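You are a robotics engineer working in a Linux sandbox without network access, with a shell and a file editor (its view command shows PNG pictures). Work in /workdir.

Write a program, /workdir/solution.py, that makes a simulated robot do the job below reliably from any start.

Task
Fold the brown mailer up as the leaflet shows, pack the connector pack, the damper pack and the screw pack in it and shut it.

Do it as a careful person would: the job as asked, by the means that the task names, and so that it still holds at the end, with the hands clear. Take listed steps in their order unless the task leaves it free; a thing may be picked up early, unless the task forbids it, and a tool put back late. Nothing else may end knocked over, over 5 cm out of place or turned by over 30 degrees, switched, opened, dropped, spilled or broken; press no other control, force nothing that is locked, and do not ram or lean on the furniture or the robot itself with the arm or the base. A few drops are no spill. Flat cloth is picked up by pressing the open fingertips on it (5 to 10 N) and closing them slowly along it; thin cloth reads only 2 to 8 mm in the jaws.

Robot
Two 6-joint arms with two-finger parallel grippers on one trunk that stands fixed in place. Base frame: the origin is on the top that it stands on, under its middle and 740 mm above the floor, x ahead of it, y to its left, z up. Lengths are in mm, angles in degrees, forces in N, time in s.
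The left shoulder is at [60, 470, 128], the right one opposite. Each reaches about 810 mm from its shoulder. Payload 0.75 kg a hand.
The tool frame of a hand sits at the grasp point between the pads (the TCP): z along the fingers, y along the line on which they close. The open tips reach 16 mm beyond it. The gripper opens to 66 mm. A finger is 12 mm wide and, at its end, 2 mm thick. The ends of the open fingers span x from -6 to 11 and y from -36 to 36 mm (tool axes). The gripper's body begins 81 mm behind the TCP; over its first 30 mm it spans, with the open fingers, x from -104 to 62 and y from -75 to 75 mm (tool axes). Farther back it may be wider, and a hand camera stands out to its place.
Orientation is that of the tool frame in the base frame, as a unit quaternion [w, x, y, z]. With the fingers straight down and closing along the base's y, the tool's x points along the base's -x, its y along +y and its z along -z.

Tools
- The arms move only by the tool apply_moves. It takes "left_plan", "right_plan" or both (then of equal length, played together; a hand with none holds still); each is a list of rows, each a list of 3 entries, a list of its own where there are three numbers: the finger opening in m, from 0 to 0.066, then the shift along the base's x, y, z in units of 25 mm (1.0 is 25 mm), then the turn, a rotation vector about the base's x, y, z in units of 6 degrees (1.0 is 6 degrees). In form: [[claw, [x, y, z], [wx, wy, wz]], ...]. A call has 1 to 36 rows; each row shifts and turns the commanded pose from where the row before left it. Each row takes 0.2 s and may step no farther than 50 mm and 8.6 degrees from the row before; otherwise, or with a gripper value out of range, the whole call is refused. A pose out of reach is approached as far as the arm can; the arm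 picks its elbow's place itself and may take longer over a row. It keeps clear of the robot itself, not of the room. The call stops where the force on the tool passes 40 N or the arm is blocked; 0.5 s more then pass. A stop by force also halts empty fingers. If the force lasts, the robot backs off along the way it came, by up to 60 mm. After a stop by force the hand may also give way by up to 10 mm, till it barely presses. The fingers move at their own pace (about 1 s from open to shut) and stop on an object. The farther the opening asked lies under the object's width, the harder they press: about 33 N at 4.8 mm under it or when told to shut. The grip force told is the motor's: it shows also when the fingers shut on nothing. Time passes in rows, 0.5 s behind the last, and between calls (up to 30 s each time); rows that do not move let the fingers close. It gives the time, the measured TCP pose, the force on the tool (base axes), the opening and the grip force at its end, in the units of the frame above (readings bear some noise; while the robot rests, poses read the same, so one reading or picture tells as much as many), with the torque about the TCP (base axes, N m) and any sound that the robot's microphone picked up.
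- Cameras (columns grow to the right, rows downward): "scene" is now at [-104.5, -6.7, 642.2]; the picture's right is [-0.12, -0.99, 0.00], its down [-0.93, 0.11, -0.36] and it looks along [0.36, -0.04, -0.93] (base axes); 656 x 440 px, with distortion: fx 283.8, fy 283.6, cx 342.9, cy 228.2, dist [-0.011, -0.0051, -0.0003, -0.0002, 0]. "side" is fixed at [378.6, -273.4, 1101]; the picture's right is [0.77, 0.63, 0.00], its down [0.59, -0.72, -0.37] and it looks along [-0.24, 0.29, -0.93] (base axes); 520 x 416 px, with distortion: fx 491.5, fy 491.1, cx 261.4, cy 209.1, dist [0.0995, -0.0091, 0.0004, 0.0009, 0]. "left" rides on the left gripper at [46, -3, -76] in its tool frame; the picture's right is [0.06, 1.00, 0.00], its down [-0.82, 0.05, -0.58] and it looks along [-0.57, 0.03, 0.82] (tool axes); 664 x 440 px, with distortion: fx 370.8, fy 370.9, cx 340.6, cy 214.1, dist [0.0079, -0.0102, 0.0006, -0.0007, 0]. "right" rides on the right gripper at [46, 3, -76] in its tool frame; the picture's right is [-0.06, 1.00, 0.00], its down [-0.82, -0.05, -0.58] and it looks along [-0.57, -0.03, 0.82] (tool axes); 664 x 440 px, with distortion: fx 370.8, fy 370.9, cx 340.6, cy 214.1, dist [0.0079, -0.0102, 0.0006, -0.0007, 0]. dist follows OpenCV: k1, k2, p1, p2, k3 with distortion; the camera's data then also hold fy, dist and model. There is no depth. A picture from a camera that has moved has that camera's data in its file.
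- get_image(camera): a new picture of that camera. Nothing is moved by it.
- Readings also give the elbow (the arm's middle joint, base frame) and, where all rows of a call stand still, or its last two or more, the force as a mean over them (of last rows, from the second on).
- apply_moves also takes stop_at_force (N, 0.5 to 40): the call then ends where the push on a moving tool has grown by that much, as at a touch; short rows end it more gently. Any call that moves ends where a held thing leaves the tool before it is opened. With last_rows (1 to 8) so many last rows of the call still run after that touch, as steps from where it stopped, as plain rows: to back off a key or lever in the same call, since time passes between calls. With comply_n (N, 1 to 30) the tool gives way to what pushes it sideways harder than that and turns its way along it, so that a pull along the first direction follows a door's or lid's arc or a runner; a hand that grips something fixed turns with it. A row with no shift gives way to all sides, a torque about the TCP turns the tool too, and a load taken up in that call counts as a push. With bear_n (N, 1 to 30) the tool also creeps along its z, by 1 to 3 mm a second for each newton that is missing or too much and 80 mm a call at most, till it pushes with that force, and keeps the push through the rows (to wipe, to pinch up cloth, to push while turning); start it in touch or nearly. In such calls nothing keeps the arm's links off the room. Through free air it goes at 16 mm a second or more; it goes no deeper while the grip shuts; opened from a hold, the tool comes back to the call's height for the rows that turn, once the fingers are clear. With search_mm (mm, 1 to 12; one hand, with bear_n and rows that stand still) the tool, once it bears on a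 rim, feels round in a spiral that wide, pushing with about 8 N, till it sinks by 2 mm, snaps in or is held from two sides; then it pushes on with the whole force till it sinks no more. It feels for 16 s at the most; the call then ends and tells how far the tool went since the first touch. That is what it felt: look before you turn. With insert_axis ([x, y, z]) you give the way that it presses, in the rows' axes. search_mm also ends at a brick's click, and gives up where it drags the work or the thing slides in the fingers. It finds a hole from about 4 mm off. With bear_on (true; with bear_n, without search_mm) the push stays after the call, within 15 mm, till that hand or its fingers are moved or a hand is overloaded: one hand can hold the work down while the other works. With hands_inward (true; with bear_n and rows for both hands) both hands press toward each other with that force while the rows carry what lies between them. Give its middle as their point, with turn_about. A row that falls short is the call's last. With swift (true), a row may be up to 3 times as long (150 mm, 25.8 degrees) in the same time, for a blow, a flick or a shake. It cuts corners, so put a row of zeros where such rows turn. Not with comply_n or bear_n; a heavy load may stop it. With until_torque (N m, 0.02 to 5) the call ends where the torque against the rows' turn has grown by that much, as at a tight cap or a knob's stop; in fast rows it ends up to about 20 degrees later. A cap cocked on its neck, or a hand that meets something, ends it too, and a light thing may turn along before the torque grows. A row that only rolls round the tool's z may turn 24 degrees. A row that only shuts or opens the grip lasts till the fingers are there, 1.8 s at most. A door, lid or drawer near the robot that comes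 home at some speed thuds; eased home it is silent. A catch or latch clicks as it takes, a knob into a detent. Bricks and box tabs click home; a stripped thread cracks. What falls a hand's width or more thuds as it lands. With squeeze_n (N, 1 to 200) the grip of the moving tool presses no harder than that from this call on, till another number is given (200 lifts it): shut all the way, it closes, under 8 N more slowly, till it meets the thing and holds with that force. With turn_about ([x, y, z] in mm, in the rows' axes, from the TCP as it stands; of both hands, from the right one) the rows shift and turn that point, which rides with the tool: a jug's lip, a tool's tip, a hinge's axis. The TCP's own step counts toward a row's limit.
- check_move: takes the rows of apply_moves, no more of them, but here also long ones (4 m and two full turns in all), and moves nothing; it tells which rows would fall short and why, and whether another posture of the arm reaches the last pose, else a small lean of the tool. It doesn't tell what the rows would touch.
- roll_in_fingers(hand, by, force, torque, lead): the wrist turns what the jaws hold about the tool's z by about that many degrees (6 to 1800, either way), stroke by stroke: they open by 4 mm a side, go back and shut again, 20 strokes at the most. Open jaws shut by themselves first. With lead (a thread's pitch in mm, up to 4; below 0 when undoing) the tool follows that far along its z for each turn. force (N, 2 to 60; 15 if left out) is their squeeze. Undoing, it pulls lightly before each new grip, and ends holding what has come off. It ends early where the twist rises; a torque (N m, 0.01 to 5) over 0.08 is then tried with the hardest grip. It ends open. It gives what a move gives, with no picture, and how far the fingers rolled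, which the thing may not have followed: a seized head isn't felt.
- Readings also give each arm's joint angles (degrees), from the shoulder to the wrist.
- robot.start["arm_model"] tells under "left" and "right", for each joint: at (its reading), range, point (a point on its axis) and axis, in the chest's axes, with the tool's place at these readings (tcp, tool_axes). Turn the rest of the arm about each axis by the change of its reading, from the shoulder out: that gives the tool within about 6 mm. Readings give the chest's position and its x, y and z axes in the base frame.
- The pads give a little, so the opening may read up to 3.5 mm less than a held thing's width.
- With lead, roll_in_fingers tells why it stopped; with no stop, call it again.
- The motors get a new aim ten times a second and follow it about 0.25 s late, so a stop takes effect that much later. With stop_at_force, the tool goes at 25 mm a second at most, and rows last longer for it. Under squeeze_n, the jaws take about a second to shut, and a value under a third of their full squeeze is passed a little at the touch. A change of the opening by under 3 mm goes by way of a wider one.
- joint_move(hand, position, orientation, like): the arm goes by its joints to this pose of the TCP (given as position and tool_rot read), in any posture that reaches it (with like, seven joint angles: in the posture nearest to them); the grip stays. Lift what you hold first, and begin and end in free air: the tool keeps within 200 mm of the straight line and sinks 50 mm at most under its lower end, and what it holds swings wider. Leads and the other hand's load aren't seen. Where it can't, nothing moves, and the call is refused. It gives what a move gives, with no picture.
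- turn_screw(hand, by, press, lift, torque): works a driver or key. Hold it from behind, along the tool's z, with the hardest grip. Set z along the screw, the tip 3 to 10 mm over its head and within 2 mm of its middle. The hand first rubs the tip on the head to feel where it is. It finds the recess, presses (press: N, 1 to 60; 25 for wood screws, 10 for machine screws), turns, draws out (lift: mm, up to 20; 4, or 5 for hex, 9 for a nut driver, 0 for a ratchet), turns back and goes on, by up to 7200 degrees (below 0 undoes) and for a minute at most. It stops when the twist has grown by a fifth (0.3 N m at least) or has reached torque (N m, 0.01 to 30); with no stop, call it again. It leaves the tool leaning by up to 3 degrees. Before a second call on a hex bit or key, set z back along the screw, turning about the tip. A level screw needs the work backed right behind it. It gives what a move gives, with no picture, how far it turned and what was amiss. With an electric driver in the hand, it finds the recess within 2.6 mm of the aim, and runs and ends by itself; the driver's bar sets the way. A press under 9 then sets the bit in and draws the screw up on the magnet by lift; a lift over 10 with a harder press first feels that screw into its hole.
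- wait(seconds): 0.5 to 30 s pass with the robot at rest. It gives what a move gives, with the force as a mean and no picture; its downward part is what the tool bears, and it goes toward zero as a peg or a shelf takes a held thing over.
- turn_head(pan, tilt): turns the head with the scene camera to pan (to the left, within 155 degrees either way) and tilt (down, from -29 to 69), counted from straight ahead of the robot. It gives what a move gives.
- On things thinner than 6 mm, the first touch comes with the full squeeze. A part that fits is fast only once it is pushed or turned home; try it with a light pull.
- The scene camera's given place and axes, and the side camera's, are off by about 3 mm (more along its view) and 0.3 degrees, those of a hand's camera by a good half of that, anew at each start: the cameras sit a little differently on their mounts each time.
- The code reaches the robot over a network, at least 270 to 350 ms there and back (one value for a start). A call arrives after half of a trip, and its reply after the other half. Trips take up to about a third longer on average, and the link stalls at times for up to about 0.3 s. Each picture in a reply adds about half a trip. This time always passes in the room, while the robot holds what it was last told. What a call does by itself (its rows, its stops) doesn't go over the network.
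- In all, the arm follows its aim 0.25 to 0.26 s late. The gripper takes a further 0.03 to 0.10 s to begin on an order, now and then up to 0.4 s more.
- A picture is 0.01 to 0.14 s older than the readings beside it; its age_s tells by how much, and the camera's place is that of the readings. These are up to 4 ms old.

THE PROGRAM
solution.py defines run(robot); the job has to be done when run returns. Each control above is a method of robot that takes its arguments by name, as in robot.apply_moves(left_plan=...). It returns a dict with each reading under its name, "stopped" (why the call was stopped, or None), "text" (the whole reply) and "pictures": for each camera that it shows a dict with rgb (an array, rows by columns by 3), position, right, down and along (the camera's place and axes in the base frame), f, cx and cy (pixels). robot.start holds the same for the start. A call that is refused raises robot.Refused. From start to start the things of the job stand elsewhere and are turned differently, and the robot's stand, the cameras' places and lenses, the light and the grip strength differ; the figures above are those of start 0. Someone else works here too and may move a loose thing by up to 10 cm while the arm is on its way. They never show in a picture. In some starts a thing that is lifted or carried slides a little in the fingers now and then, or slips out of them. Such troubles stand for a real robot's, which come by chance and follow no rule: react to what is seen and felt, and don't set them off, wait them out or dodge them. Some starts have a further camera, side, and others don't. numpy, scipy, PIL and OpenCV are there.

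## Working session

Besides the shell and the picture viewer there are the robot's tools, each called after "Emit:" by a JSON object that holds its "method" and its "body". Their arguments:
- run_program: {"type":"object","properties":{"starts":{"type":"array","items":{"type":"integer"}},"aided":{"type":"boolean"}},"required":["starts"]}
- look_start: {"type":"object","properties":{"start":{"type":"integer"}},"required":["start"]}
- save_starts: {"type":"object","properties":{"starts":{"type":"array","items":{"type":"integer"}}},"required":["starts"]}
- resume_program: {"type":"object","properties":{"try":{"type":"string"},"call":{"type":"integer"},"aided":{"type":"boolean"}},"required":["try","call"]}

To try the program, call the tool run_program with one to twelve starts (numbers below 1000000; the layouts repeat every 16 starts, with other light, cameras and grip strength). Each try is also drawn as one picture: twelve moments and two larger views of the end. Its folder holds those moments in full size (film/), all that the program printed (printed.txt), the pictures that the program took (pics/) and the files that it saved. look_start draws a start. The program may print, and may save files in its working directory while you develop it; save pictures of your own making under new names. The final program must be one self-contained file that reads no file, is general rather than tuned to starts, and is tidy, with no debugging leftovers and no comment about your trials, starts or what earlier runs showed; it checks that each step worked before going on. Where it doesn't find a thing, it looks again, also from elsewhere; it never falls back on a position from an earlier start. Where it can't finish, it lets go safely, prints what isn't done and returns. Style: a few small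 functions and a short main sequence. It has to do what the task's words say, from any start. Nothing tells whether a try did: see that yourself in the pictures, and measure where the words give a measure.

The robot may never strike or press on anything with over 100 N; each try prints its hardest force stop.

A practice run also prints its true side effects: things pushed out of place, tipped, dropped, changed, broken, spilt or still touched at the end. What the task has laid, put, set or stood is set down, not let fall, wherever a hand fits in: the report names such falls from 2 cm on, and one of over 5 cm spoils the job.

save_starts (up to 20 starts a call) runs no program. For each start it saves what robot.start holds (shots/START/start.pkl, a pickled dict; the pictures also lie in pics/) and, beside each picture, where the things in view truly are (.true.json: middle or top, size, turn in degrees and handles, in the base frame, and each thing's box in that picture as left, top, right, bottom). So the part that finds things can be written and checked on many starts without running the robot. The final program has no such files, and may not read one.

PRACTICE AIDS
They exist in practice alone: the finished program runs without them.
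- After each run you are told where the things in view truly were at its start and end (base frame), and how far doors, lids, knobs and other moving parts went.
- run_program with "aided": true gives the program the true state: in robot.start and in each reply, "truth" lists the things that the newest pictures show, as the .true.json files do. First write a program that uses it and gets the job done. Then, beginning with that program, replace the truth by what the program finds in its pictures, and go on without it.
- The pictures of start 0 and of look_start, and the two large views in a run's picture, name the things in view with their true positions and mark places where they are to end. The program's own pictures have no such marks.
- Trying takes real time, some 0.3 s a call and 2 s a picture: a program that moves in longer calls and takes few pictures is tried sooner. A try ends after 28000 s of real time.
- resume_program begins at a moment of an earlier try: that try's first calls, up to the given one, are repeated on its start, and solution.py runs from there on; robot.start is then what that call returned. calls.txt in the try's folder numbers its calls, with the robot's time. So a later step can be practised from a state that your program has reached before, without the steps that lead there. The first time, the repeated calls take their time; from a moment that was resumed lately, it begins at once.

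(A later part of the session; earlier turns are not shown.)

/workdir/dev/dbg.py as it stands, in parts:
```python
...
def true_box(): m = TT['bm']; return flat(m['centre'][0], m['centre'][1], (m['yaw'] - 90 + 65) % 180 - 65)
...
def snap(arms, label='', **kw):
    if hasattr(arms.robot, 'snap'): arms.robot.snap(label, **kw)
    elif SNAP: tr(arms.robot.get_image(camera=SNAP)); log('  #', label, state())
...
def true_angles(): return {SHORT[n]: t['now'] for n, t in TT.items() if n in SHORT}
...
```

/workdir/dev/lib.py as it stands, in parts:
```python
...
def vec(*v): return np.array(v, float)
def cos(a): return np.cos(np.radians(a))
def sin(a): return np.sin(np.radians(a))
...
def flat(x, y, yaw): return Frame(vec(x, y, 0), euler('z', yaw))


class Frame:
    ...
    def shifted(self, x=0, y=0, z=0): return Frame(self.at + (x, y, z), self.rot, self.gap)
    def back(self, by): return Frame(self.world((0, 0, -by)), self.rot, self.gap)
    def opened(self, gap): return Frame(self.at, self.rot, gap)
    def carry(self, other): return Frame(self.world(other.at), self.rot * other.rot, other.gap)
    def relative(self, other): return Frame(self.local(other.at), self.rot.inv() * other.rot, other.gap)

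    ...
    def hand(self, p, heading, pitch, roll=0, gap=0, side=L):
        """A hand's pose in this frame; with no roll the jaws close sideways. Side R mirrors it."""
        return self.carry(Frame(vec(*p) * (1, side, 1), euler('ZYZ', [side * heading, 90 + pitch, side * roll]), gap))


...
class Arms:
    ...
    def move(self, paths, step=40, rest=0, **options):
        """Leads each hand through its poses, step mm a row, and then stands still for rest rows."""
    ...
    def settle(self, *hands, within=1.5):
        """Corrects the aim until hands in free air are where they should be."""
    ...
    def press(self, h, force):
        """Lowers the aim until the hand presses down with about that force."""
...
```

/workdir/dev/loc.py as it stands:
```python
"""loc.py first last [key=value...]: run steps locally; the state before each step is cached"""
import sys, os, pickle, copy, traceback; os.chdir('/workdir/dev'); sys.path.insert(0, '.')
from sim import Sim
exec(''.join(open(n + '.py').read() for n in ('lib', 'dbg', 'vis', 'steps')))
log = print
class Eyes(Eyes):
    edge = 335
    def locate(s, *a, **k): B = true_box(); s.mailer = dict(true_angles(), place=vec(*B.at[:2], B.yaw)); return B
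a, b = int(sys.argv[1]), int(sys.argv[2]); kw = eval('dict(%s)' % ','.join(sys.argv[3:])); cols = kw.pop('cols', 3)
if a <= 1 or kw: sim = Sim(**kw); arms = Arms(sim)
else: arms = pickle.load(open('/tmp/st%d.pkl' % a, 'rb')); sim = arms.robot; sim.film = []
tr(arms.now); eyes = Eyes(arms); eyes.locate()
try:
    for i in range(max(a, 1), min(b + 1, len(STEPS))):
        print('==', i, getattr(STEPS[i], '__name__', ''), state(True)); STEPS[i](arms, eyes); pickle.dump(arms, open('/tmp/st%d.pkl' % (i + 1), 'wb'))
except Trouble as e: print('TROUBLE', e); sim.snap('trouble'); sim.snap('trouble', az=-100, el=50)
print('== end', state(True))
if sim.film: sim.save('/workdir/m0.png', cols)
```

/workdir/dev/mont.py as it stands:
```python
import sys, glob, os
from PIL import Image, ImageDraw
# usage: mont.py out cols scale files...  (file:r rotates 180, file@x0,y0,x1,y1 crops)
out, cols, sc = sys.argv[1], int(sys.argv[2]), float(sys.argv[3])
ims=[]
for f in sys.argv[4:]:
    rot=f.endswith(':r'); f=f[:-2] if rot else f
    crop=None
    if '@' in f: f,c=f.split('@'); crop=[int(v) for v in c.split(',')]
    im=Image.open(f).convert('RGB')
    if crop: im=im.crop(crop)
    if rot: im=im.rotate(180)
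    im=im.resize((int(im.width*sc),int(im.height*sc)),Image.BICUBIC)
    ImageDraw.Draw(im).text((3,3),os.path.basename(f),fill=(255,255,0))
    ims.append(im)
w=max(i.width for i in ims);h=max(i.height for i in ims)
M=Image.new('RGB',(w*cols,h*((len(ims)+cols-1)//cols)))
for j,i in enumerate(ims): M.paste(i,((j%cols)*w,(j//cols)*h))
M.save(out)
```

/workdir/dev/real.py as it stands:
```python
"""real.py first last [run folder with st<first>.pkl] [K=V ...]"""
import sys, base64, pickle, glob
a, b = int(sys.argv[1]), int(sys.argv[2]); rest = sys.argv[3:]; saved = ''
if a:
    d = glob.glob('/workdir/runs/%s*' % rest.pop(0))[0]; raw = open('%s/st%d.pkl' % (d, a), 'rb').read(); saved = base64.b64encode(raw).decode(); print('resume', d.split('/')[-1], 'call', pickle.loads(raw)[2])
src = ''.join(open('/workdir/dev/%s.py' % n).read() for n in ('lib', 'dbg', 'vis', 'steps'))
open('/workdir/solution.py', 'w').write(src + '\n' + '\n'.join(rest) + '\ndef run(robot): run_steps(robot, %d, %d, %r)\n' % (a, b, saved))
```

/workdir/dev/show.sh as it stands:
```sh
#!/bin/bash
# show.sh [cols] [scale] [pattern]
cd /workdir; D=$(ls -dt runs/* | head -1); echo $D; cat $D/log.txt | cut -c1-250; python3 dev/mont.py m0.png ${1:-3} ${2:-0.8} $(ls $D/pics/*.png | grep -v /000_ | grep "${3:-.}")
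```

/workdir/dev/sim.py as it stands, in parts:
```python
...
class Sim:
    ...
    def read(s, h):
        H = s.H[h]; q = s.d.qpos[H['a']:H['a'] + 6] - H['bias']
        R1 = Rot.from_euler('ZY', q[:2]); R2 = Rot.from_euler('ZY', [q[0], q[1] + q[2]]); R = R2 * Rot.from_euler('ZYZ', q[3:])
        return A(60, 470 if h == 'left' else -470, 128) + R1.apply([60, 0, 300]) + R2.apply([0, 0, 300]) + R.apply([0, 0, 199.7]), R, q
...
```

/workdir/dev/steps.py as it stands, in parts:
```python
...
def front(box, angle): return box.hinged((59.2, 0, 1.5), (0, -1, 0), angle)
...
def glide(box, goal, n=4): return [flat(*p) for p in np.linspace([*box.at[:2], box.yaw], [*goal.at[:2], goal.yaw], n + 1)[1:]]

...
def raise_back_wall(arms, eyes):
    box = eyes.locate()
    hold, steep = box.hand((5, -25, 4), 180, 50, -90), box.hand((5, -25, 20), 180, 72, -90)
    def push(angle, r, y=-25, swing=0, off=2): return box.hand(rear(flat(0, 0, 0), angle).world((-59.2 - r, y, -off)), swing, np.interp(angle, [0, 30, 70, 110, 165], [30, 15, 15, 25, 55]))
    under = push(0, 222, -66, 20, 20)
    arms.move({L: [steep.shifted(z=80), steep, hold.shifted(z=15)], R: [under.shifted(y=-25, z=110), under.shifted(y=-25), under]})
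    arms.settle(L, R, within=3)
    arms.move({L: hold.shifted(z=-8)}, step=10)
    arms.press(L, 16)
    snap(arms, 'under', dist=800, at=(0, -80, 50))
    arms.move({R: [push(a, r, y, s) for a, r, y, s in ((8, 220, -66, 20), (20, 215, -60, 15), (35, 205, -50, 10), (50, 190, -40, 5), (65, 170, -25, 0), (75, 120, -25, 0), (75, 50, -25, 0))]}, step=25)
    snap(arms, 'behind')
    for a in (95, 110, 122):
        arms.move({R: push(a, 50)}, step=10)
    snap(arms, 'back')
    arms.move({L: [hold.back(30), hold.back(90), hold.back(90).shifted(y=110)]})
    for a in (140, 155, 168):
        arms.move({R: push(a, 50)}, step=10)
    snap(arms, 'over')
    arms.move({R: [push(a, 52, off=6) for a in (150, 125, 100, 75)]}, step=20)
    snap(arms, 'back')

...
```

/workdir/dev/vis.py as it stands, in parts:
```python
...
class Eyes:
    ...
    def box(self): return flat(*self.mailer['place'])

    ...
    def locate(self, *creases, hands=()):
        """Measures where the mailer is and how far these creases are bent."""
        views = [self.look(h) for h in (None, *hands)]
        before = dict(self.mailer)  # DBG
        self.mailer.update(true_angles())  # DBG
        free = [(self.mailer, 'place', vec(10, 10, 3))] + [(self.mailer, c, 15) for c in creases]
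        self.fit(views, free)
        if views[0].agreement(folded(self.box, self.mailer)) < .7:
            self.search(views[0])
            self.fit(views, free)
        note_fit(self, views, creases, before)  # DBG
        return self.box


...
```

```bash
cd /workdir; dev/show.sh 4 0.7
```

```text
runs/016_start6
== 1 tow_to_edge call 24 box=165,-93,2/-15/0
33 r(28 -8 4) e(1 -1 7) r1 F(-1 -1 9) g0 l(40 375 168) e(1 -1 -2) r1 F(2 -2 0) g0 | 
35 r(34 -10 4) e(-12 2 7) r1 F(-5 0 12) g0 | box=184,-98,2/-15/0
37 r(43 -12 4) e(-11 2 7) r1 F(-3 -1 5) g0 | box=215,-107,2/-16/0
38 r(42 -12 4) e(-11 2 9) r1 F(-6 -5 15) g0 | box=216,-107,2/-16/0
40 r(46 -14 4) e(-15 5 9) r2 F(-7 -3 14) g0 | box=247,-115,2/-16/0
42 r(49 -17 4) e(-14 6 9) r2 F(-7 -1 13) g0 | box=283,-125,2/-16/0
44 r(56 -121 171) e(1 1 1) r0 F(1 2 1) g0 | box=283,-127,2/-17/0
  see 0 [ 283.4 -127.9  -16.7] err [ 0.4 -0.9  0.3] q 0.90
47 r(27 -9 4) e(1 0 7) r1 F(1 -3 9) g0 l(-97 374 168) e(-1 0 -2) r1 F(1 -1 1) g0 | box=283,-126,2/-17/0
49 r(27 -10 4) e(-9 8 7) r1 F(-4 1 12) g0 | box=298,-142,2/-18/0
51 r(40 -108 171) e(1 0 1) r0 F(0 2 0) g0 | box=297,-145,2/-18/0
  see 1 [ 297.9 -145.5  -17.8] err [ 0.9 -0.5  0.2] q 0.91
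== 2 raise_front_wall call 36 box=297,-145,2/-18/0
  see 2 [ 298.  -145.6  -17.8] err [ 1.  -0.6  0.2] q 0.92
   !! joints {-1: array([ 21. ,  49. ,  52.2,  38.4, 123.9, 138.5])}
59 r(128 -31 23) e(0 -1 4) r1 F(0 1 2) g66 | 
60 r(127 -31 17) e(-1 -1 -2) r1 F(-1 -2 1) g66 | 
61 r(129 -30 17) e(0 -1 -2) r1 F(-4 -4 2) g66 | 
62 r(128 -30 17) e(0 -1 -2) r2 F(-3 -2 0) g66 | 
64 r(87 -31 9) e(-1 -1 -10) r3 F(4 3 -2) g66 | 
  # ready 
73 r(94 -32 13) e(-2 0 -6) r2 F(0 0 -1) g6 | fw=16 box=290,-141,3/-18/1
75 r(82 -32 28) e(-2 2 -1) r2 F(1 2 6) g3 | fw=50 box=291,-139,2/-18/0
  # up 
79 r(64 -33 37) e(-3 -6 3) r2 F(-6 1 6) g3 | fw=83 box=295,-97,2/88/1
81 r(55 -33 37) e(0 -7 4) r1 F(-1 0 11) g3 | fw=98 box=297,-94,2/89/1
83 r(43 -33 33) e(1 -7 3) r1 F(-2 -1 9) g2 | fw=118 box=298,-89,2/90/1
84 r(34 -33 27) e(1 -6 2) r1 F(0 -3 7) g2 | fw=134 box=298,-88,2/91/0
85 r(33 -33 27) e(3 -3 5) r1 F(1 -1 4) g2 | Lfe=-2 Rfe=-2 fw=137 box=294,-87,2/91/1
86 r(32 -33 26) e(4 -3 7) r1 F(0 0 7) g3 | Lfe=-6 Rfe=-6 fw=140
  # over 
90 r(65 -35 37) e(2 -1 3) r1 F(-1 3 5) g2 | Lfe=-1 Rfe=-1 fw=80 box=291,-88,3/91/1
96 r(-60 -36 125) e(1 -2 -5) r1 F(2 -3 -1) g0 | fw=78 box=290,-89,2/90/0
== end call 55 fw=78 box=290,-89,2/90/0
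```

View /workdir/m0.png

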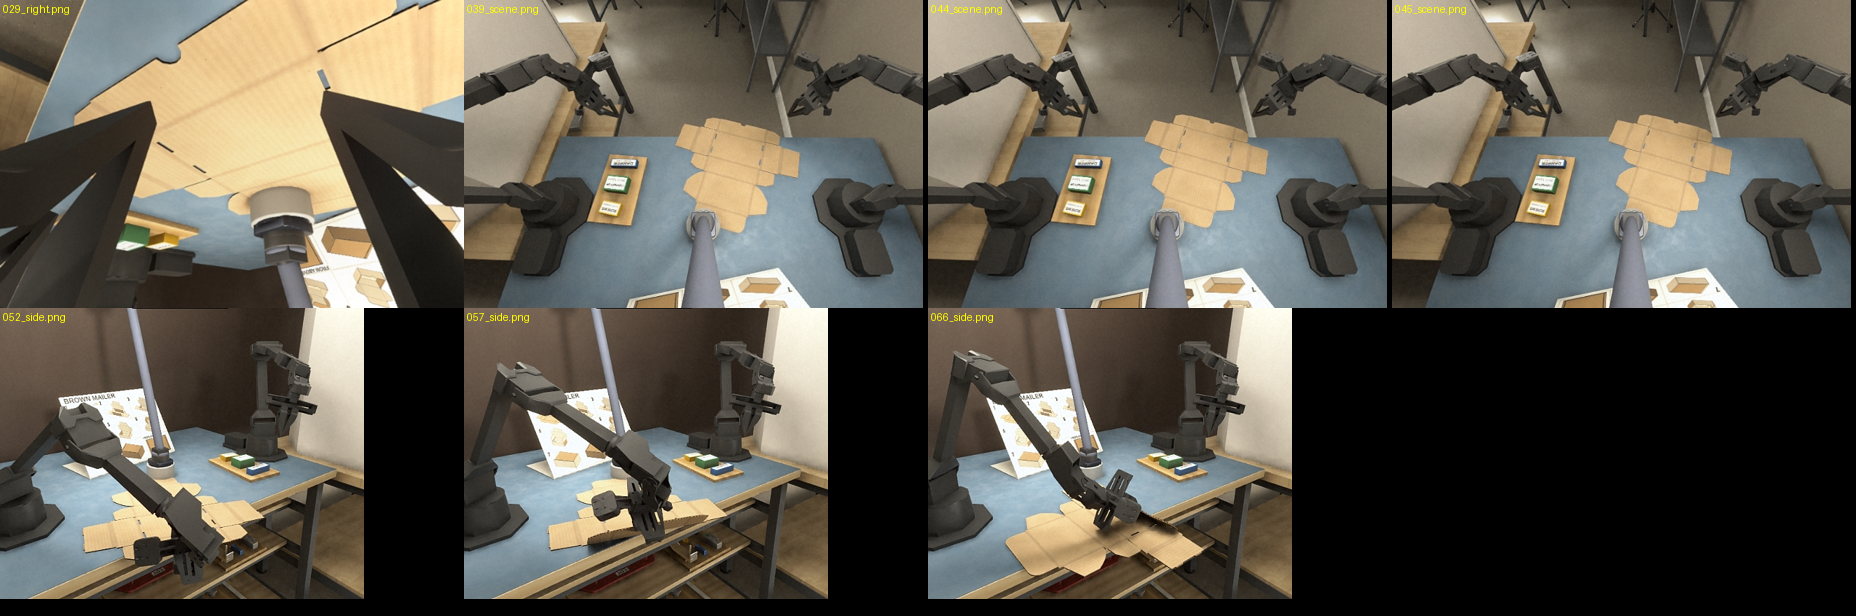

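```bash
cd /workdir; ls runs | tail -3; ls runs/016_start6; tail -n 2 runs/016_start6/calls.txt
```

```text
015_start4
015_start6
016_start6
calls.txt
film
film.png
log.txt
pics
printed.txt
see00.pkl
see01.pkl
see02.pkl
solution.py
st2.pkl
st3.pkl
54 90.0 s apply_moves
55 95.8 s apply_moves
```

```bash
cd /workdir; python3 dev/loc.py 1 2 | tail -n 5 | cut -c1-150; python3 dev/loc.py 3 3 | cut -c1-170
```

```text
36 r(31 -32 24) e(2 -1 2) r1 F(3 -2 6) g2 | Lfe=-30 Rfe=-30 fw=142 box=288,-86,1/90/0
37 r(30 -32 20) e(2 0 2) r1 F(3 0 6) g2 | Lfe=-35 Rfe=-35 fw=148 box=287,-86,1/90/0
40 r(64 -33 36) e(2 0 2) r1 F(-2 0 2) g2 | Lfe=-16 Rfe=-16 fw=82 box=287,-87,2/91/0
45 r(-62 -29 123) e(1 3 -7) r1 F(4 -1 1) g0 | fw=78 box=287,-87,1/90/0
== end Lfe=-16 Rfe=-16 fw=78 box=287,-87,1/90/0
== 3 raise_back_wall Lfe=-16 Rfe=-16 fw=78 box=287,-87,1/90/0
49 l(4 -23 16) e(-1 2 -3) r1 F(-4 -2 0) g0 r(-284 -66 -24) e(-3 0 -4) r0 F(-2 -1 0) g0 | fw=76 box=287,-87,2/90/0
50 l(5 -25 18) e(0 0 -1) r0 F(-2 1 -2) g0 r(-281 -65 -23) e(0 1 -3) r0 F(-2 -2 -1) g0 | 
51 l(6 -25 19) e(1 0 0) r0 F(-2 0 -1) g0 r(-280 -65 -20) e(1 1 0) r0 F(-1 -2 -2) g0 | 
53 l(4 -28 6) e(-1 -3 10) r0 F(-1 0 2) g0 | fw=68 box=287,-87,2/90/1
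   !! HIT left rail/front wall 4.4
54 l(3 -28 5) e(-2 -3 15) r1 F(3 2 9) g0 | 
   !! HIT left rail/front wall 11.3
55 l(2 -28 5) e(-3 -4 20) r1 F(4 2 13) g0 | box=288,-87,2/90/1
   !! HIT left rail/front wall 12.8
56 l(2 -29 6) e(-4 -5 22) r2 F(5 1 14) g0 | box=288,-88,2/90/1
   !! HIT left rail/front wall 13.5
61 r(-76 -28 54) e(-3 -4 5) r1 F(-7 1 5) g0 | Lfe=-11 bw=77 fw=66 box=288,-89,2/90/1
   !! HIT left rail/front wall 12.3
62 r(-60 -28 52) e(-3 -4 0) r1 F(-5 -1 -1) g0 | bw=94 box=288,-89,2/90/0
   !! HIT left rail/front wall 11.8
63 r(-47 -28 50) e(-3 -5 0) r1 F(-6 -2 0) g0 | bw=108 box=289,-89,2/90/0
   !! HIT left rail/front wall 11.3, left rail/lid 0.2
64 r(-37 -28 46) e(-4 -5 0) r1 F(-7 -1 0) g0 | Lbe=-4 Rbe=-4 bw=119
   !! HIT left rail/front wall 10.9, left rail/lid 0.2
67 l(157 -24 75) e(-1 -3 2) r0 F(-4 -1 -1) g0 | Lbe=-1 Lfe=-7 Rbe=-1 bw=105 box=288,-72,2/89/0
68 r(-40 -28 40) e(-1 -4 4) r1 F(-6 0 5) g0 | Lbe=-5 Rbe=-5 bw=120 box=288,-70,1/89/0
69 r(-33 -28 35) e(0 -4 9) r1 F(-5 0 6) g0 | Lbe=-20 Rbe=-20 bw=132 box=289,-69,1/89/0
70 r(-26 -28 27) e(3 -4 12) r1 F(-3 0 8) g0 | Lbe=-33 Rbe=-33 bw=145
73 r(-105 -29 54) e(4 1 4) r0 F(3 0 3) g0 | Lbe=-15 Lfe=-9 Rbe=-15 bw=74 box=284,-57,2/89/0
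== end Lbe=-15 Lfe=-9 Rbe=-15 Rfe=-15 bw=74 fw=65 box=284,-57,2/89/0
```

View /workdir/m0.png

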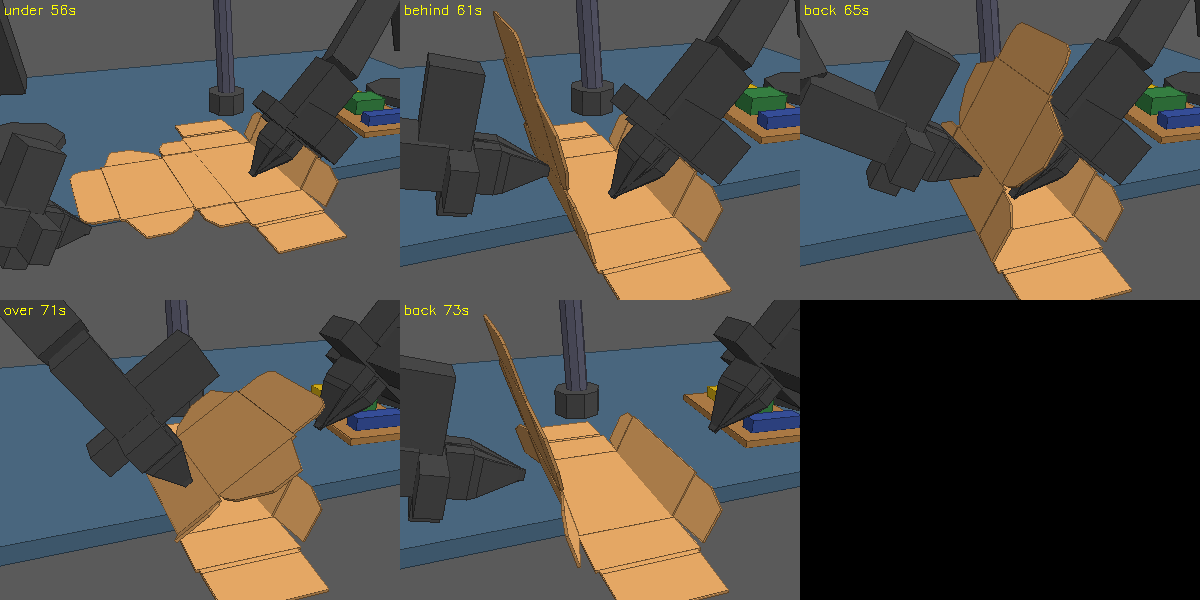

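```bash
cd /workdir; python3 - <<'E'
s=open('dev/steps.py').read()
s=s.replace("box.hand((5, -25, 4), 180, 50, -90), box.hand((5, -25, 20), 180, 72, -90)","box.hand((18, -25, 4), 180, 60, -90), box.hand((5, -25, 20), 180, 72, -90)")
s=s.replace("[30, 15, 15, 25, 55]","[30, 15, 15, 22, 38]")
s=s.replace("""    for a in (95, 110, 122):
        arms.move({R: push(a, 50)}, step=10)
    snap(arms, 'back')
    arms.move({L: [hold.back(30), hold.back(90), hold.back(90).shifted(y=110)]})
    for a in (140, 155, 168):
""","""    for a in (100, 120, 135, 145, 152, 160, 168):
""").replace("    snap(arms, 'under', dist=800, at=(0, -80, 50))\n","").replace("hold.shifted(z=-8)","hold.shifted(z=-16)")
open('dev/steps.py','w').write(s)
E
python3 dev/loc.py 3 3 | cut -c1-170 | tail -n 17; python3 dev/real.py 3 3 016
```

```text
60 r(-77 -29 53) e(-3 -3 5) r1 F(-8 0 4) g0 | Lfe=-10 bw=76 box=288,-88,1/89/0
62 r(-56 -29 51) e(-4 -4 -1) r1 F(-5 -1 -1) g0 | bw=96
   !! HIT left rail/lid 0.5
63 r(-40 -29 47) e(-4 -4 0) r1 F(-8 0 2) g0 | Lbe=-2 Rbe=-2 bw=115
   !! HIT left rail/lid 3.7
64 r(-32 -29 42) e(-6 -5 3) r1 F(-14 3 8) g0 | Lbe=-13 Rbe=-13 bw=126 lid=-23 box=288,-87,1/89/0
   !! HIT left rail/lid 3.4
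65 r(-26 -29 38) e(-6 -6 5) r1 F(-14 4 9) g0 | Lbe=-24 Rbe=-24 bw=136 lid=-38 box=289,-87,1/90/0
   !! HIT left rail/lid 2.2
66 r(-23 -29 34) e(-5 -6 6) r1 F(-13 3 9) g0 | Lbe=-30 Rbe=-30 bw=142 lid=-48 box=289,-86,1/90/0
   !! HIT left rail/lid 2.0
68 r(-19 -30 30) e(-5 -7 8) r1 F(-13 4 9) g0 | Lbe=-36 Rbe=-36 bw=149 lid=-59
   !! HIT left rail/lid 2.5
69 r(-15 -30 25) e(-3 -7 10) r2 F(-11 3 9) g0 | Lbe=-42 Rbe=-42 bw=157 lid=-69
   !! HIT left rail/lid 1.8, right lump/tuck flap 0.1
71 r(-77 -23 54) e(4 0 4) r0 F(3 1 2) g0 | Lbe=-20 Rbe=-20 bw=88 lid=-32
== end Lbe=-20 Lfe=-10 Rbe=-20 Rfe=-15 bw=88 fw=72 lid=-32 box=289,-86,1/90/0
resume 016_start6 call 55
```

Emit:
{"method": "resume_program", "body": {"try": "016_start6", "call": 55, "aided": true}}

```text
start 6: the program ran to its end; ended at 102 s after 3 calls; force stops 0; side effects: none; picture: runs/017_start6/film.png
truly, at the start (base frame, mm): brown mailer middle [165.0, -93.0, 2.0], turned 75.0 degrees; connector pack middle [130.0, 284.0, 28.0], turned 84.0 degrees; brown mailer inside top [161.0, -92.0, 3.0], turned 75.0 degrees; damper pack middle [209.0, 277.0, 23.0], turned 89.0 degrees; screw pack middle [52.0, 291.0, 22.0], turned 79.0 degrees; parts board middle [127.0, 284.0, 6.0], turned 85.0 degrees; brown mailer left front ear middle [219.0, -234.0, 2.0], turned to -0.0 degrees (shut 90.0, open 0.0); brown mailer left inner wall middle [112.0, -285.0, 2.0], turned to 0.0 degrees (shut 90.0, open 0.0); brown mailer left wall top middle [121.0, -252.0, 2.0], turned to 0.0 degrees (shut 90.0, open 0.0); brown mailer left outer wall middle [130.0, -219.0, 2.0], turned to -0.0 degrees (shut 90.0, open 0.0); brown mailer right inner wall middle [218.0, 99.0, 2.0], turned to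 0.0 degrees (shut 90.0, open 0.0); brown mailer front wall middle [252.0, -117.0, 2.0], turned to 0.0 degrees (shut 90.0, open 0.0); brown mailer right wall top middle [209.0, 66.0, 2.0], turned to 0.0 degrees (shut 90.0, open 0.0)
truly, at the end (base frame, mm): brown mailer middle [290.0, -89.0, 2.0], turned -180.0 degrees; connector pack middle [130.0, 284.0, 28.0], turned 84.0 degrees; brown mailer inside top [290.0, -93.0, 3.0], turned -180.0 degrees; damper pack middle [209.0, 277.0, 23.0], turned 89.0 degrees; screw pack middle [52.0, 291.0, 22.0], turned 79.0 degrees; brown mailer front wall middle [290.0, -23.0, 32.0], turned to 77.8 degrees (shut 90.0, open 0.0); brown mailer right back ear middle [170.0, -179.0, 2.0], turned to 0.3 degrees (shut 90.0, open 0.0); brown mailer right wall top middle [125.0, -90.0, 2.0], turned to -0.0 degrees (shut 90.0, open 0.0); brown mailer right outer wall middle [160.0, -90.0, 2.0], turned to 0.1 degrees (shut 90.0, open 0.0); brown mailer right inner wall middle [91.0, -90.0, 2.0], turned to -0.0 degrees (shut 90.0, open 0.0); brown mailer left front ear middle [411.0, -22.0, 31.0], turned to -1.0 degrees (shut 90.0, open 0.0); brown mailer right front ear middle [169.0, -24.0, 31.0], turned to -1.0 degrees (shut 90.0, open 0.0); brown mailer right lid wing middle [181.0, -270.0, 2.0], turned to 0.6 degrees (shut 90.0, open 0.0); brown mailer left outer wall middle [420.0, -88.0, 1.0], turned to -1.1 degrees (shut 90.0, open 0.0); brown mailer back wall middle [291.0, -179.0, 2.0], turned to -0.0 degrees (shut 90.0, open 0.0); brown mailer left wall top middle [455.0, -87.0, 0.0], turned to -0.0 degrees (shut 90.0, open 0.0)
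truly, parts that move: brown mailer left front ear turns from 90 (shut) to 0 (open) degrees: -0 at the start, -7.4 to -0 on the way, -1 at the end; brown mailer left inner wall turns from 90 (shut) to 0 (open) degrees: 0 at the start, 0 to 0 on the way, -0 at the end; brown mailer left wall top turns from 90 (shut) to 0 (open) degrees: 0 at the start, 0 to 0 on the way, -0 at the end; brown mailer left outer wall turns from 90 (shut) to 0 (open) degrees: -0 at the start, -1.2 to 0.5 on the way, -1.1 at the end; brown mailer right inner wall turns from 90 (shut) to 0 (open) degrees: 0 at the start, 0 to 0 on the way, -0 at the end; brown mailer front wall turns from 90 (shut) to 0 (open) degrees: 0 at the start, 0 to 140.6 on the way, 77.8 at the end; brown mailer right wall top turns from 90 (shut) to 0 (open) degrees: 0 at the start, 0 to 0 on the way, -0 at the end; brown mailer right front ear turns from 90 (shut) to 0 (open) degrees: -0 at the start, -7.4 to -0 on the way, -1 at the end
```

```bash
cd /workdir; dev/show.sh 3 0.9 side
```

```text
runs/017_start6
== 3 raise_back_wall call 55 fw=78 box=290,-89,2/90/0
  see 0 [ 309.6 -206.9  -23.7] err [  19.6 -117.9 -113.7] q 0.22
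   !! joints {1: array([-65.2,  70.3,  17.7, -19.8, 114. ,  44.6])}
   !! left hand out of reach, approached as far as the arm can: row 16 (row 16: the arm is stretched; short by 10.0 mm and 1.0 degrees)
102 l(45 -13 122) e(193 13 103) r32 F(2 1 0) g0 r(-76 155 109) e(-11 -109 129) r63 F(0 1 1) g0 | 
TROUBLE a move was cut short
  #  
== end call 58 fw=78 box=290,-89,2/90/0
```

View /workdir/m0.png

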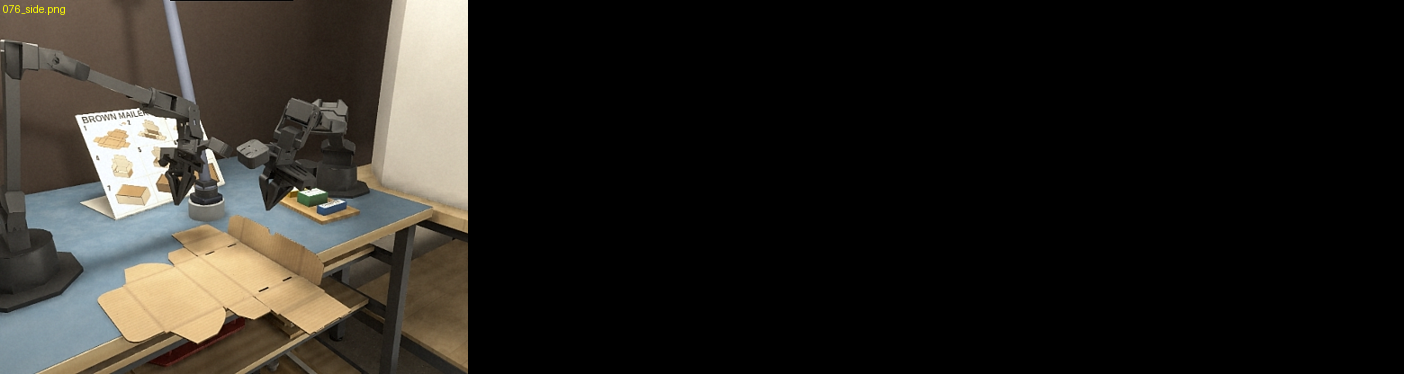

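```bash
cd /workdir; python3 - <<'E'
s=open('dev/vis.py').read()
s=s.replace("        self.mailer.update(true_angles())  # DBG\n","        if CHEAT: self.mailer.update(true_angles(), place=vec(*true_box().at[:2], true_box().yaw))  # DBG\n")
open('dev/vis.py','w').write(s)
open('dev/dbg.py','a').write("CHEAT = True\n")
s=open('dev/steps.py').read()
s=s.replace("180, 60, -90), box.hand((5, -25, 20), 180, 72, -90)","180, 60, 90), box.hand((5, -25, 20), 180, 72, 90)")
s=s.replace("""    snap(arms, 'back')
""","""    arms.move({L: [hold, steep, steep.shifted(z=75)], R: [push(70, 70, off=40), push(70, 70, -200, 40, 60)]})
""")
s=s[:s.index('STEPS = ')]+'''def carry(arms, eyes, h, goal):
    """The hand that grips the mailer slides it to the goal."""
    grip = eyes.box.relative(arms.goal[h])
    arms.move({h: [arms.goal[h].shifted(z=4)] + [b.carry(grip).shifted(z=4) for b in glide(eyes.box, goal)] + [goal.carry(grip)]})
    eyes.mailer['place'] = vec(*goal.at[:2], goal.yaw)

def take_front_wall(arms, eyes):
    box = eyes.locate('front', 'back', 'lid')
    def grip(angle, gap=0): return front(box, angle).hand((92, 68, 1.5), 180, 0, 90, gap)
    ready = grip(eyes.mailer['front'], 40)
    arms.move({L: ready.back(55)})
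    arms.settle(L)
    arms.move({L: [ready, ready.opened(0), ready.opened(0), grip(88)]}, step=20)
    carry(arms, eyes, L, flat(eyes.edge - 66, -50, 25))
    arms.press(L, 10)
    snap(arms, 'turned', el=40)

def fold_ear(arms, box, h, end):
    def push(angle, off=7, z=20):
        p = (end * (59.2 - 42 * sin(angle) + off * cos(angle)), 95 + 42 * cos(angle) + off * sin(angle) / 3, z)
        return box.hand(p, -90 + end * np.interp(angle, [-20, 45, 120, 160], [-35, 0, 0, 12]), 38, -90, side=h)
    arms.move({h: [push(-20, 22).back(70), push(-20, 22)]})
    arms.settle(h, within=3)
    arms.move({h: [push(a) for a in range(-10, 100, 20)]}, step=10)
    arms.move({h: [push(a) for a in (110, 130, 150, 165)]}, step=10)
    snap(arms, 'ear', az=-20, el=50, dist=500)
    arms.move({h: [push(a) for a in (140, 115, 90)] + [push(90).back(100)]}, step=20)

def roll_side(arms, box, h):
    def pose(y, z, pitch, gap):
        """The upper fingertip at (y, z)."""
        return box.hand((8, y + gap / 2 * sin(pitch), z - gap / 2 * cos(pitch)), -90, pitch, -90, gap, h)
    def lift(a): return pose(98.2 + 105 * cos(a) + 3 * sin(a), 1.5 + 105 * sin(a) - 3 * cos(a), 10 + a / 4, 0)
    def roll(b):
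        y, z = 98.2 - 6.8 * sin(b / 2) - 35 * sin(b) + 2 * cos(b), 64.7 + 6.8 * cos(b / 2) + 35 * cos(b) + 2 * sin(b)
        pitch = np.interp(b, [0, 90, 180], [35, 66, 90])
        return pose(y, z, pitch, 48 if b < 90 else (101 - y) / sin(pitch))
    arms.move({h: [pose(265, 50, 20, 0), pose(255, -25, 10, 0), pose(205, -25, 10, 0)]})
    arms.move({h: [lift(a) for a in range(0, 91, 15)]}, step=15)
    snap(arms, 'up', az=box.yaw, el=10, dist=500)
    for b in ((20, 45), (70, 90), (110,), (130,), (150,), (165, 180)):
        arms.move({h: [roll(x) for x in b]}, step=8)
        if b[-1] in (90, 130): snap(arms, 'roll', az=box.yaw, el=10, dist=500)
    arms.move({h: arms.goal[h].opened(0)}, rest=3)
    snap(arms, 'shut', az=box.yaw, el=30, dist=500)

def ears(h):
    def step(arms, eyes):
        box = eyes.locate('back', 'lid')
        for end in (-1, 1): fold_ear(arms, box, h, end)
    return step
def side(h): return lambda arms, eyes: roll_side(arms, eyes.locate('back', 'lid', ('back ear', h), ('front ear', h), hands=(h,)), h)

STEPS = [survey, tow_to_edge, raise_front_wall, raise_back_wall, take_front_wall, ears(R), side(R)]
'''
open('dev/steps.py','w').write(s)
E
python3 dev/loc.py 3 3 | cut -c1-170 | grep -E "joints|TROU|== end|rail/front"; python3 dev/loc.py 4 6 cols=4 | cut -c1-170
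```

```text
== end Lbe=-20 Lfe=-10 Rbe=-20 Rfe=-15 bw=78 fw=72 lid=-32 box=286,-81,2/91/0
== 4 take_front_wall Lbe=-20 Lfe=-10 Rbe=-20 Rfe=-15 bw=78 fw=72 lid=-32 box=286,-81,2/91/0
77 l(86 64 88) e(0 -4 2) r0 F(-2 -3 0) g40 | 
78 l(86 68 86) e(0 0 1) r0 F(-3 -3 1) g40 | 
81 l(62 68 40) e(-1 0 6) r1 F(4 0 -1) g2 | Lbe=-18 bw=75 fw=87 box=286,-83,2/91/1
   !! joints {1: array([ -60.8,   31.1,   78.8,   -2.1,   70.3, -175.1])}
90 l(-62 -64 45) e(-1 2 11) r152 F(2 1 1) g11 | Lbe=-16 Lfe=-12 Rbe=-34 Rfe=-12 Row=2 bw=66 fw=89 box=321,123,4/26/1
   !! left row 18 out of reach: limit [ -60.8   30.8   78.5   -2.1   70.9 -175.1] | HIT foot/left inner wall 9.0
94 l(58 62 54) e(11 -7 20) r5 F(3 -1 9) g2 | Lbe=-13 Rbe=-22 Row=0 bw=75 fw=91 box=274,-44,2/20/1
TROUBLE a move was cut short
== end Lbe=-13 Lfe=-13 Rbe=-22 Rfe=-12 bw=75 fw=91 lid=-32 box=274,-44,2/20/1
```

View /workdir/m0.png

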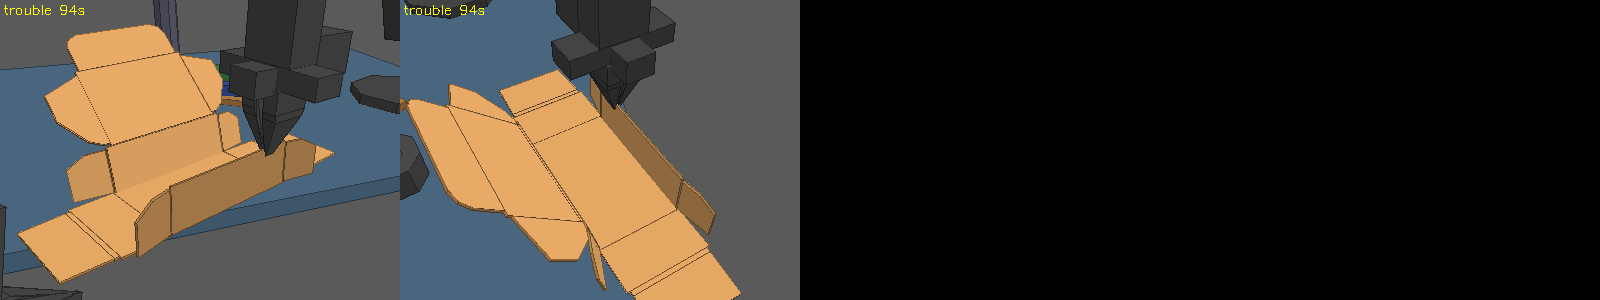

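```bash
cd /workdir; python3 - <<'E'
s=open('dev/steps.py').read()
s=s.replace("180, 60, 90), box.hand((5, -25, 20), 180, 72, 90)","180, 60, -90), box.hand((5, -25, 20), 180, 72, -90)")
s=s.replace("[hold, steep, steep.shifted(z=75)], R: [push(70, 70, off=40), push(70, 70, -200, 40, 60)]","[hold.shifted(z=5), hold.back(20).shifted(z=20), hold.back(70).shifted(z=30)], R: [push(70, 70, off=70), push(70, 70, -200, 40, 70)]")
s=s.replace("hand((92, 68, 1.5), 180, 0, 90, gap)","hand((90, 62, 1.5), 195, 0, -90, gap)")
open('dev/steps.py','w').write(s)
E
python3 dev/loc.py 3 3 | cut -c1-170 | tail -n 3; python3 dev/loc.py 4 6 cols=4 | cut -c1-170
```

```text
   !! HIT right lump/tuck flap 0.1
74 l(45 -26 97) e(-3 -1 3) r1 F(-4 -1 0) g0 r(-154 -201 47) e(1 -1 4) r1 F(-1 6 0) g0 | bw=77 box=287,-82,2/90/0
== end Lbe=-20 Lfe=-10 Rbe=-20 Rfe=-15 bw=77 fw=72 lid=-32 box=287,-82,2/90/0
== 4 take_front_wall Lbe=-20 Lfe=-10 Rbe=-20 Rfe=-15 bw=77 fw=72 lid=-32 box=287,-82,2/90/0
75 l(86 71 84) e(1 -5 2) r1 F(-3 -3 0) g40 | 
76 l(84 76 83) e(0 0 2) r0 F(-2 -2 0) g40 | 
77 l(84 77 83) e(0 1 1) r0 F(-2 -1 1) g40 | 
81 l(62 66 35) e(0 1 3) r1 F(4 0 0) g2 | Lbe=-16 bw=72 fw=87 box=292,-82,2/91/0
84 l(61 67 36) e(-3 1 3) r0 F(-1 2 0) g2 | Lbe=-19 Rbe=-11 bw=67 lid=-34 box=267,-55,3/25/1
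85 l(61 67 34) e(-3 0 8) r0 F(0 3 7) g2 | Lbe=-16 Rbe=-13 fw=89 box=268,-56,3/25/1
86 l(61 66 34) e(-3 -1 10) r1 F(0 3 9) g2 | 
== 5 step Lbe=-16 Lfe=-10 Rbe=-13 Rfe=-15 bw=67 fw=89 lid=-34 box=268,-56,3/25/1
91 r(-95 -130 23) e(-1 1 3) r1 F(-2 -5 3) g0 | box=268,-57,3/25/1
92 r(-94 -130 19) e(0 1 -1) r0 F(-2 1 4) g0 | 
95 r(-22 -97 19) e(-1 -3 -1) r0 F(-4 -4 3) g0 | Lbe=-14 Rbe=90 bw=79 fw=87 box=271,-57,1/26/0
98 r(-35 -59 20) e(5 -3 0) r1 F(-1 -3 1) g0 | Rbe=150 bw=73 box=268,-56,2/24/0
101 r(-14 -173 77) e(0 3 -5) r0 F(0 2 -1) g0 | Rbe=80
103 r(95 -132 17) e(1 0 -3) r1 F(7 -1 -1) g0 | Lbe=-12 box=269,-56,2/25/0
106 r(25 -102 17) e(5 -5 -3) r1 F(4 -3 -1) g0 | Rfe=84 box=267,-56,2/24/0
109 r(42 -59 16) e(1 -4 -4) r0 F(0 -3 -1) g0 | Rfe=164 box=269,-55,2/25/0
111 r(16 -173 76) e(0 3 -5) r0 F(0 2 -1) g0 | Rfe=88 lid=-32
== 6 <lambda> Lbe=-11 Lfe=-11 Rbe=80 Rfe=88 bw=72 fw=88 lid=-32 box=269,-55,2/25/0
114 r(9 -207 -26) e(1 -2 -1) r0 F(1 -2 0) g0 | 
117 r(10 -106 103) e(3 -4 -4) r1 F(0 -3 -1) g0 | Rbe=88 Riw=4 Row=84 Rwt=4 box=269,-54,2/25/0
119 r(11 -95 79) e(2 -3 -2) r1 F(0 -3 2) g48 | Rbe=93 Rfe=90 Riw=8 Row=90 Rwt=31 bw=70 box=268,-54,2/25/0
121 r(11 -84 65) e(3 -3 3) r1 F(-2 -5 3) g47 | Rbe=98 Riw=22 Rwt=59
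122 r(11 -83 56) e(3 -1 4) r1 F(-2 -4 5) g44 | Riw=41 Rwt=61
124 r(12 -84 47) e(3 0 5) r1 F(-1 -3 5) g38 | Rbe=96 Riw=70 Rwt=54
125 r(13 -87 42) e(4 1 7) r1 F(0 -2 7) g29 | Rbe=89 Riw=91 Row=88 Rwt=51 bw=72
126 r(13 -93 38) e(4 3 8) r2 F(0 -1 10) g13 | Riw=121 Rwt=49
128 r(13 -96 35) e(5 1 5) r1 F(0 -9 7) g7 | Lbe=-13 Riw=119 Rwt=62 bw=80
== end Lbe=-13 Lfe=-11 Rbe=90 Rfe=90 Riw=119 Row=89 Rwt=62 bw=80 fw=88 lid=-33 box=268,-54,2/25/0
```

View /workdir/m0.png

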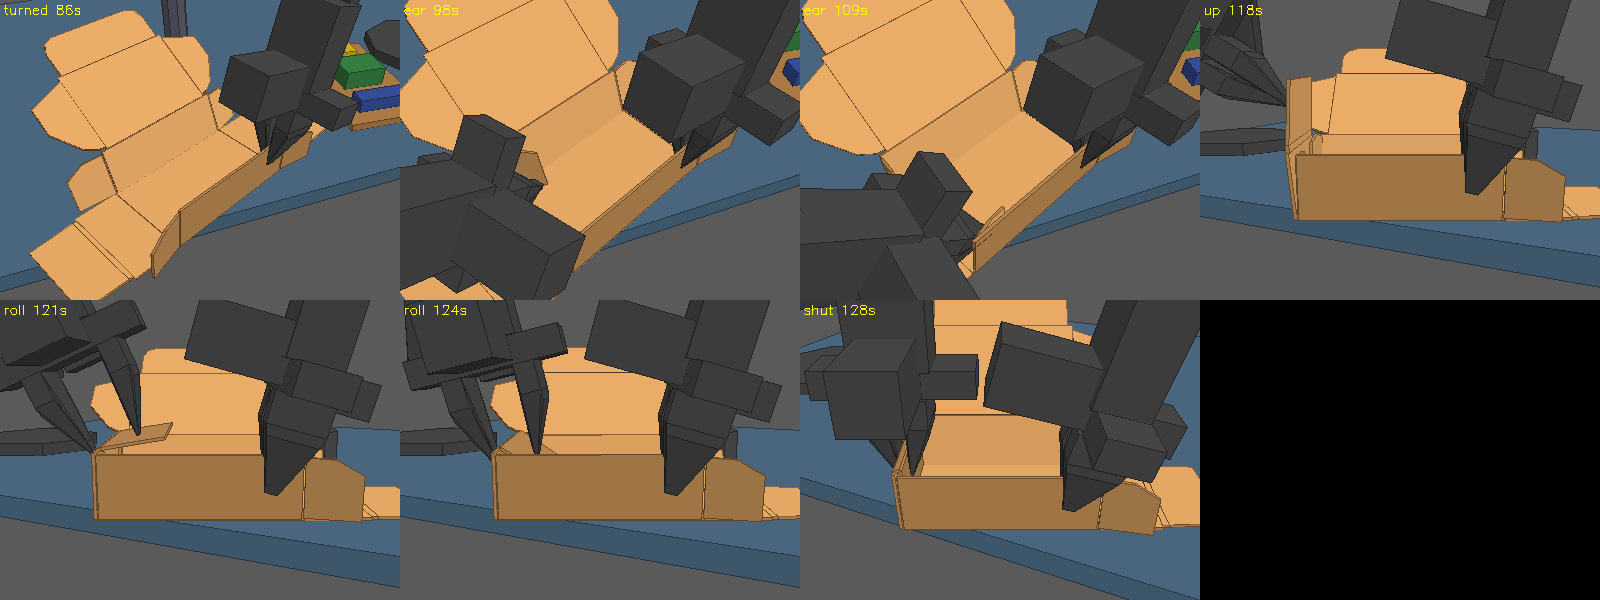

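```bash
cd /workdir; python3 dev/real.py 3 6 016
```

```text
resume 016_start6 call 55
```

Emit:
{"method": "resume_program", "body": {"try": "016_start6", "call": 55, "aided": true}}

```text
start 6: the program ran to its end; ended at 197 s after 59 calls; force stops 0; side effects: spares box front is still touched; spares box left side is still touched; spares box left roll is still touched; spares box left inner is still touched; picture: runs/018_start6/film.png
truly, at the start (base frame, mm): brown mailer middle [165.0, -93.0, 2.0], turned 75.0 degrees; connector pack middle [130.0, 284.0, 28.0], turned 84.0 degrees; brown mailer inside top [161.0, -92.0, 3.0], turned 75.0 degrees; damper pack middle [209.0, 277.0, 23.0], turned 89.0 degrees; screw pack middle [52.0, 291.0, 22.0], turned 79.0 degrees; parts board middle [127.0, 284.0, 6.0], turned 85.0 degrees; brown mailer left front ear middle [219.0, -234.0, 2.0], turned to -0.0 degrees (shut 90.0, open 0.0); brown mailer left inner wall middle [112.0, -285.0, 2.0], turned to 0.0 degrees (shut 90.0, open 0.0); brown mailer left wall top middle [121.0, -252.0, 2.0], turned to 0.0 degrees (shut 90.0, open 0.0); brown mailer left outer wall middle [130.0, -219.0, 2.0], turned to -0.0 degrees (shut 90.0, open 0.0); brown mailer right inner wall middle [218.0, 99.0, 2.0], turned to 0.0 degrees (shut 90.0, open 0.0); brown mailer front wall middle [252.0, -117.0, 2.0], turned to 0.0 degrees (shut 90.0, open 0.0); brown mailer right wall top middle [209.0, 66.0, 2.0], turned to 0.0 degrees (shut 90.0, open 0.0)
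truly, at the end (base frame, mm): brown mailer middle [274.0, -52.0, 2.0], turned 116.0 degrees; connector pack middle [130.0, 284.0, 28.0], turned 84.0 degrees; brown mailer inside top [270.0, -54.0, 3.0], turned 116.0 degrees; damper pack middle [209.0, 277.0, 23.0], turned 89.0 degrees; screw pack middle [52.0, 291.0, 22.0], turned 79.0 degrees; brown mailer left wall top middle [316.0, -139.0, 68.0], turned to 16.6 degrees (shut 90.0, open 0.0); brown mailer left inner wall middle [304.0, -115.0, 55.0], turned to 104.9 degrees (shut 90.0, open 0.0); brown mailer left outer wall middle [317.0, -140.0, 33.0], turned to 90.5 degrees (shut 90.0, open 0.0); brown mailer right front ear middle [276.0, 83.0, 32.0], turned to -1.0 degrees (shut 90.0, open 0.0); brown mailer front wall middle [328.0, -26.0, 33.0], turned to 87.1 degrees (shut 90.0, open 0.0); brown mailer left back ear middle [273.0, -157.0, 40.0], turned to 91.8 degrees (shut 90.0, open 0.0); brown mailer right outer wall middle [217.0, 65.0, 2.0], turned to 0.6 degrees (shut 90.0, open 0.0); brown mailer right wall top middle [202.0, 96.0, 2.0], turned to 0.0 degrees (shut 90.0, open 0.0); brown mailer back wall middle [209.0, -84.0, 31.0], turned to 66.5 degrees (shut 90.0, open 0.0); brown mailer left lid wing middle [205.0, -208.0, 95.0], turned to 0.4 degrees (shut 90.0, open 0.0); brown mailer right back ear middle [153.0, 23.0, 27.0], turned to -11.6 degrees (shut 90.0, open 0.0)
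truly, parts that move: brown mailer left front ear turns from 90 (shut) to 0 (open) degrees: -0 at the start, -1 to 163.7 on the way, 92.9 at the end; brown mailer left inner wall turns from 90 (shut) to 0 (open) degrees: 0 at the start, 0 to 104.9 on the way, 104.9 at the end; brown mailer left wall top turns from 90 (shut) to 0 (open) degrees: 0 at the start, 0 to 56.2 on the way, 16.6 at the end; brown mailer left outer wall turns from 90 (shut) to 0 (open) degrees: -0 at the start, -1.1 to 90.5 on the way, 90.5 at the end; brown mailer right inner wall turns from 90 (shut) to 0 (open) degrees: 0 at the start, 0 to 0 on the way, -0 at the end; brown mailer front wall turns from 90 (shut) to 0 (open) degrees: 0 at the start, 0 to 87.8 on the way, 87.1 at the end; brown mailer right wall top turns from 90 (shut) to 0 (open) degrees: 0 at the start, 0 to 0 on the way, 0 at the end; brown mailer back wall turns from 90 (shut) to 0 (open) degrees: -0 at the start, -0 to 147.9 on the way, 66.5 at the end
```

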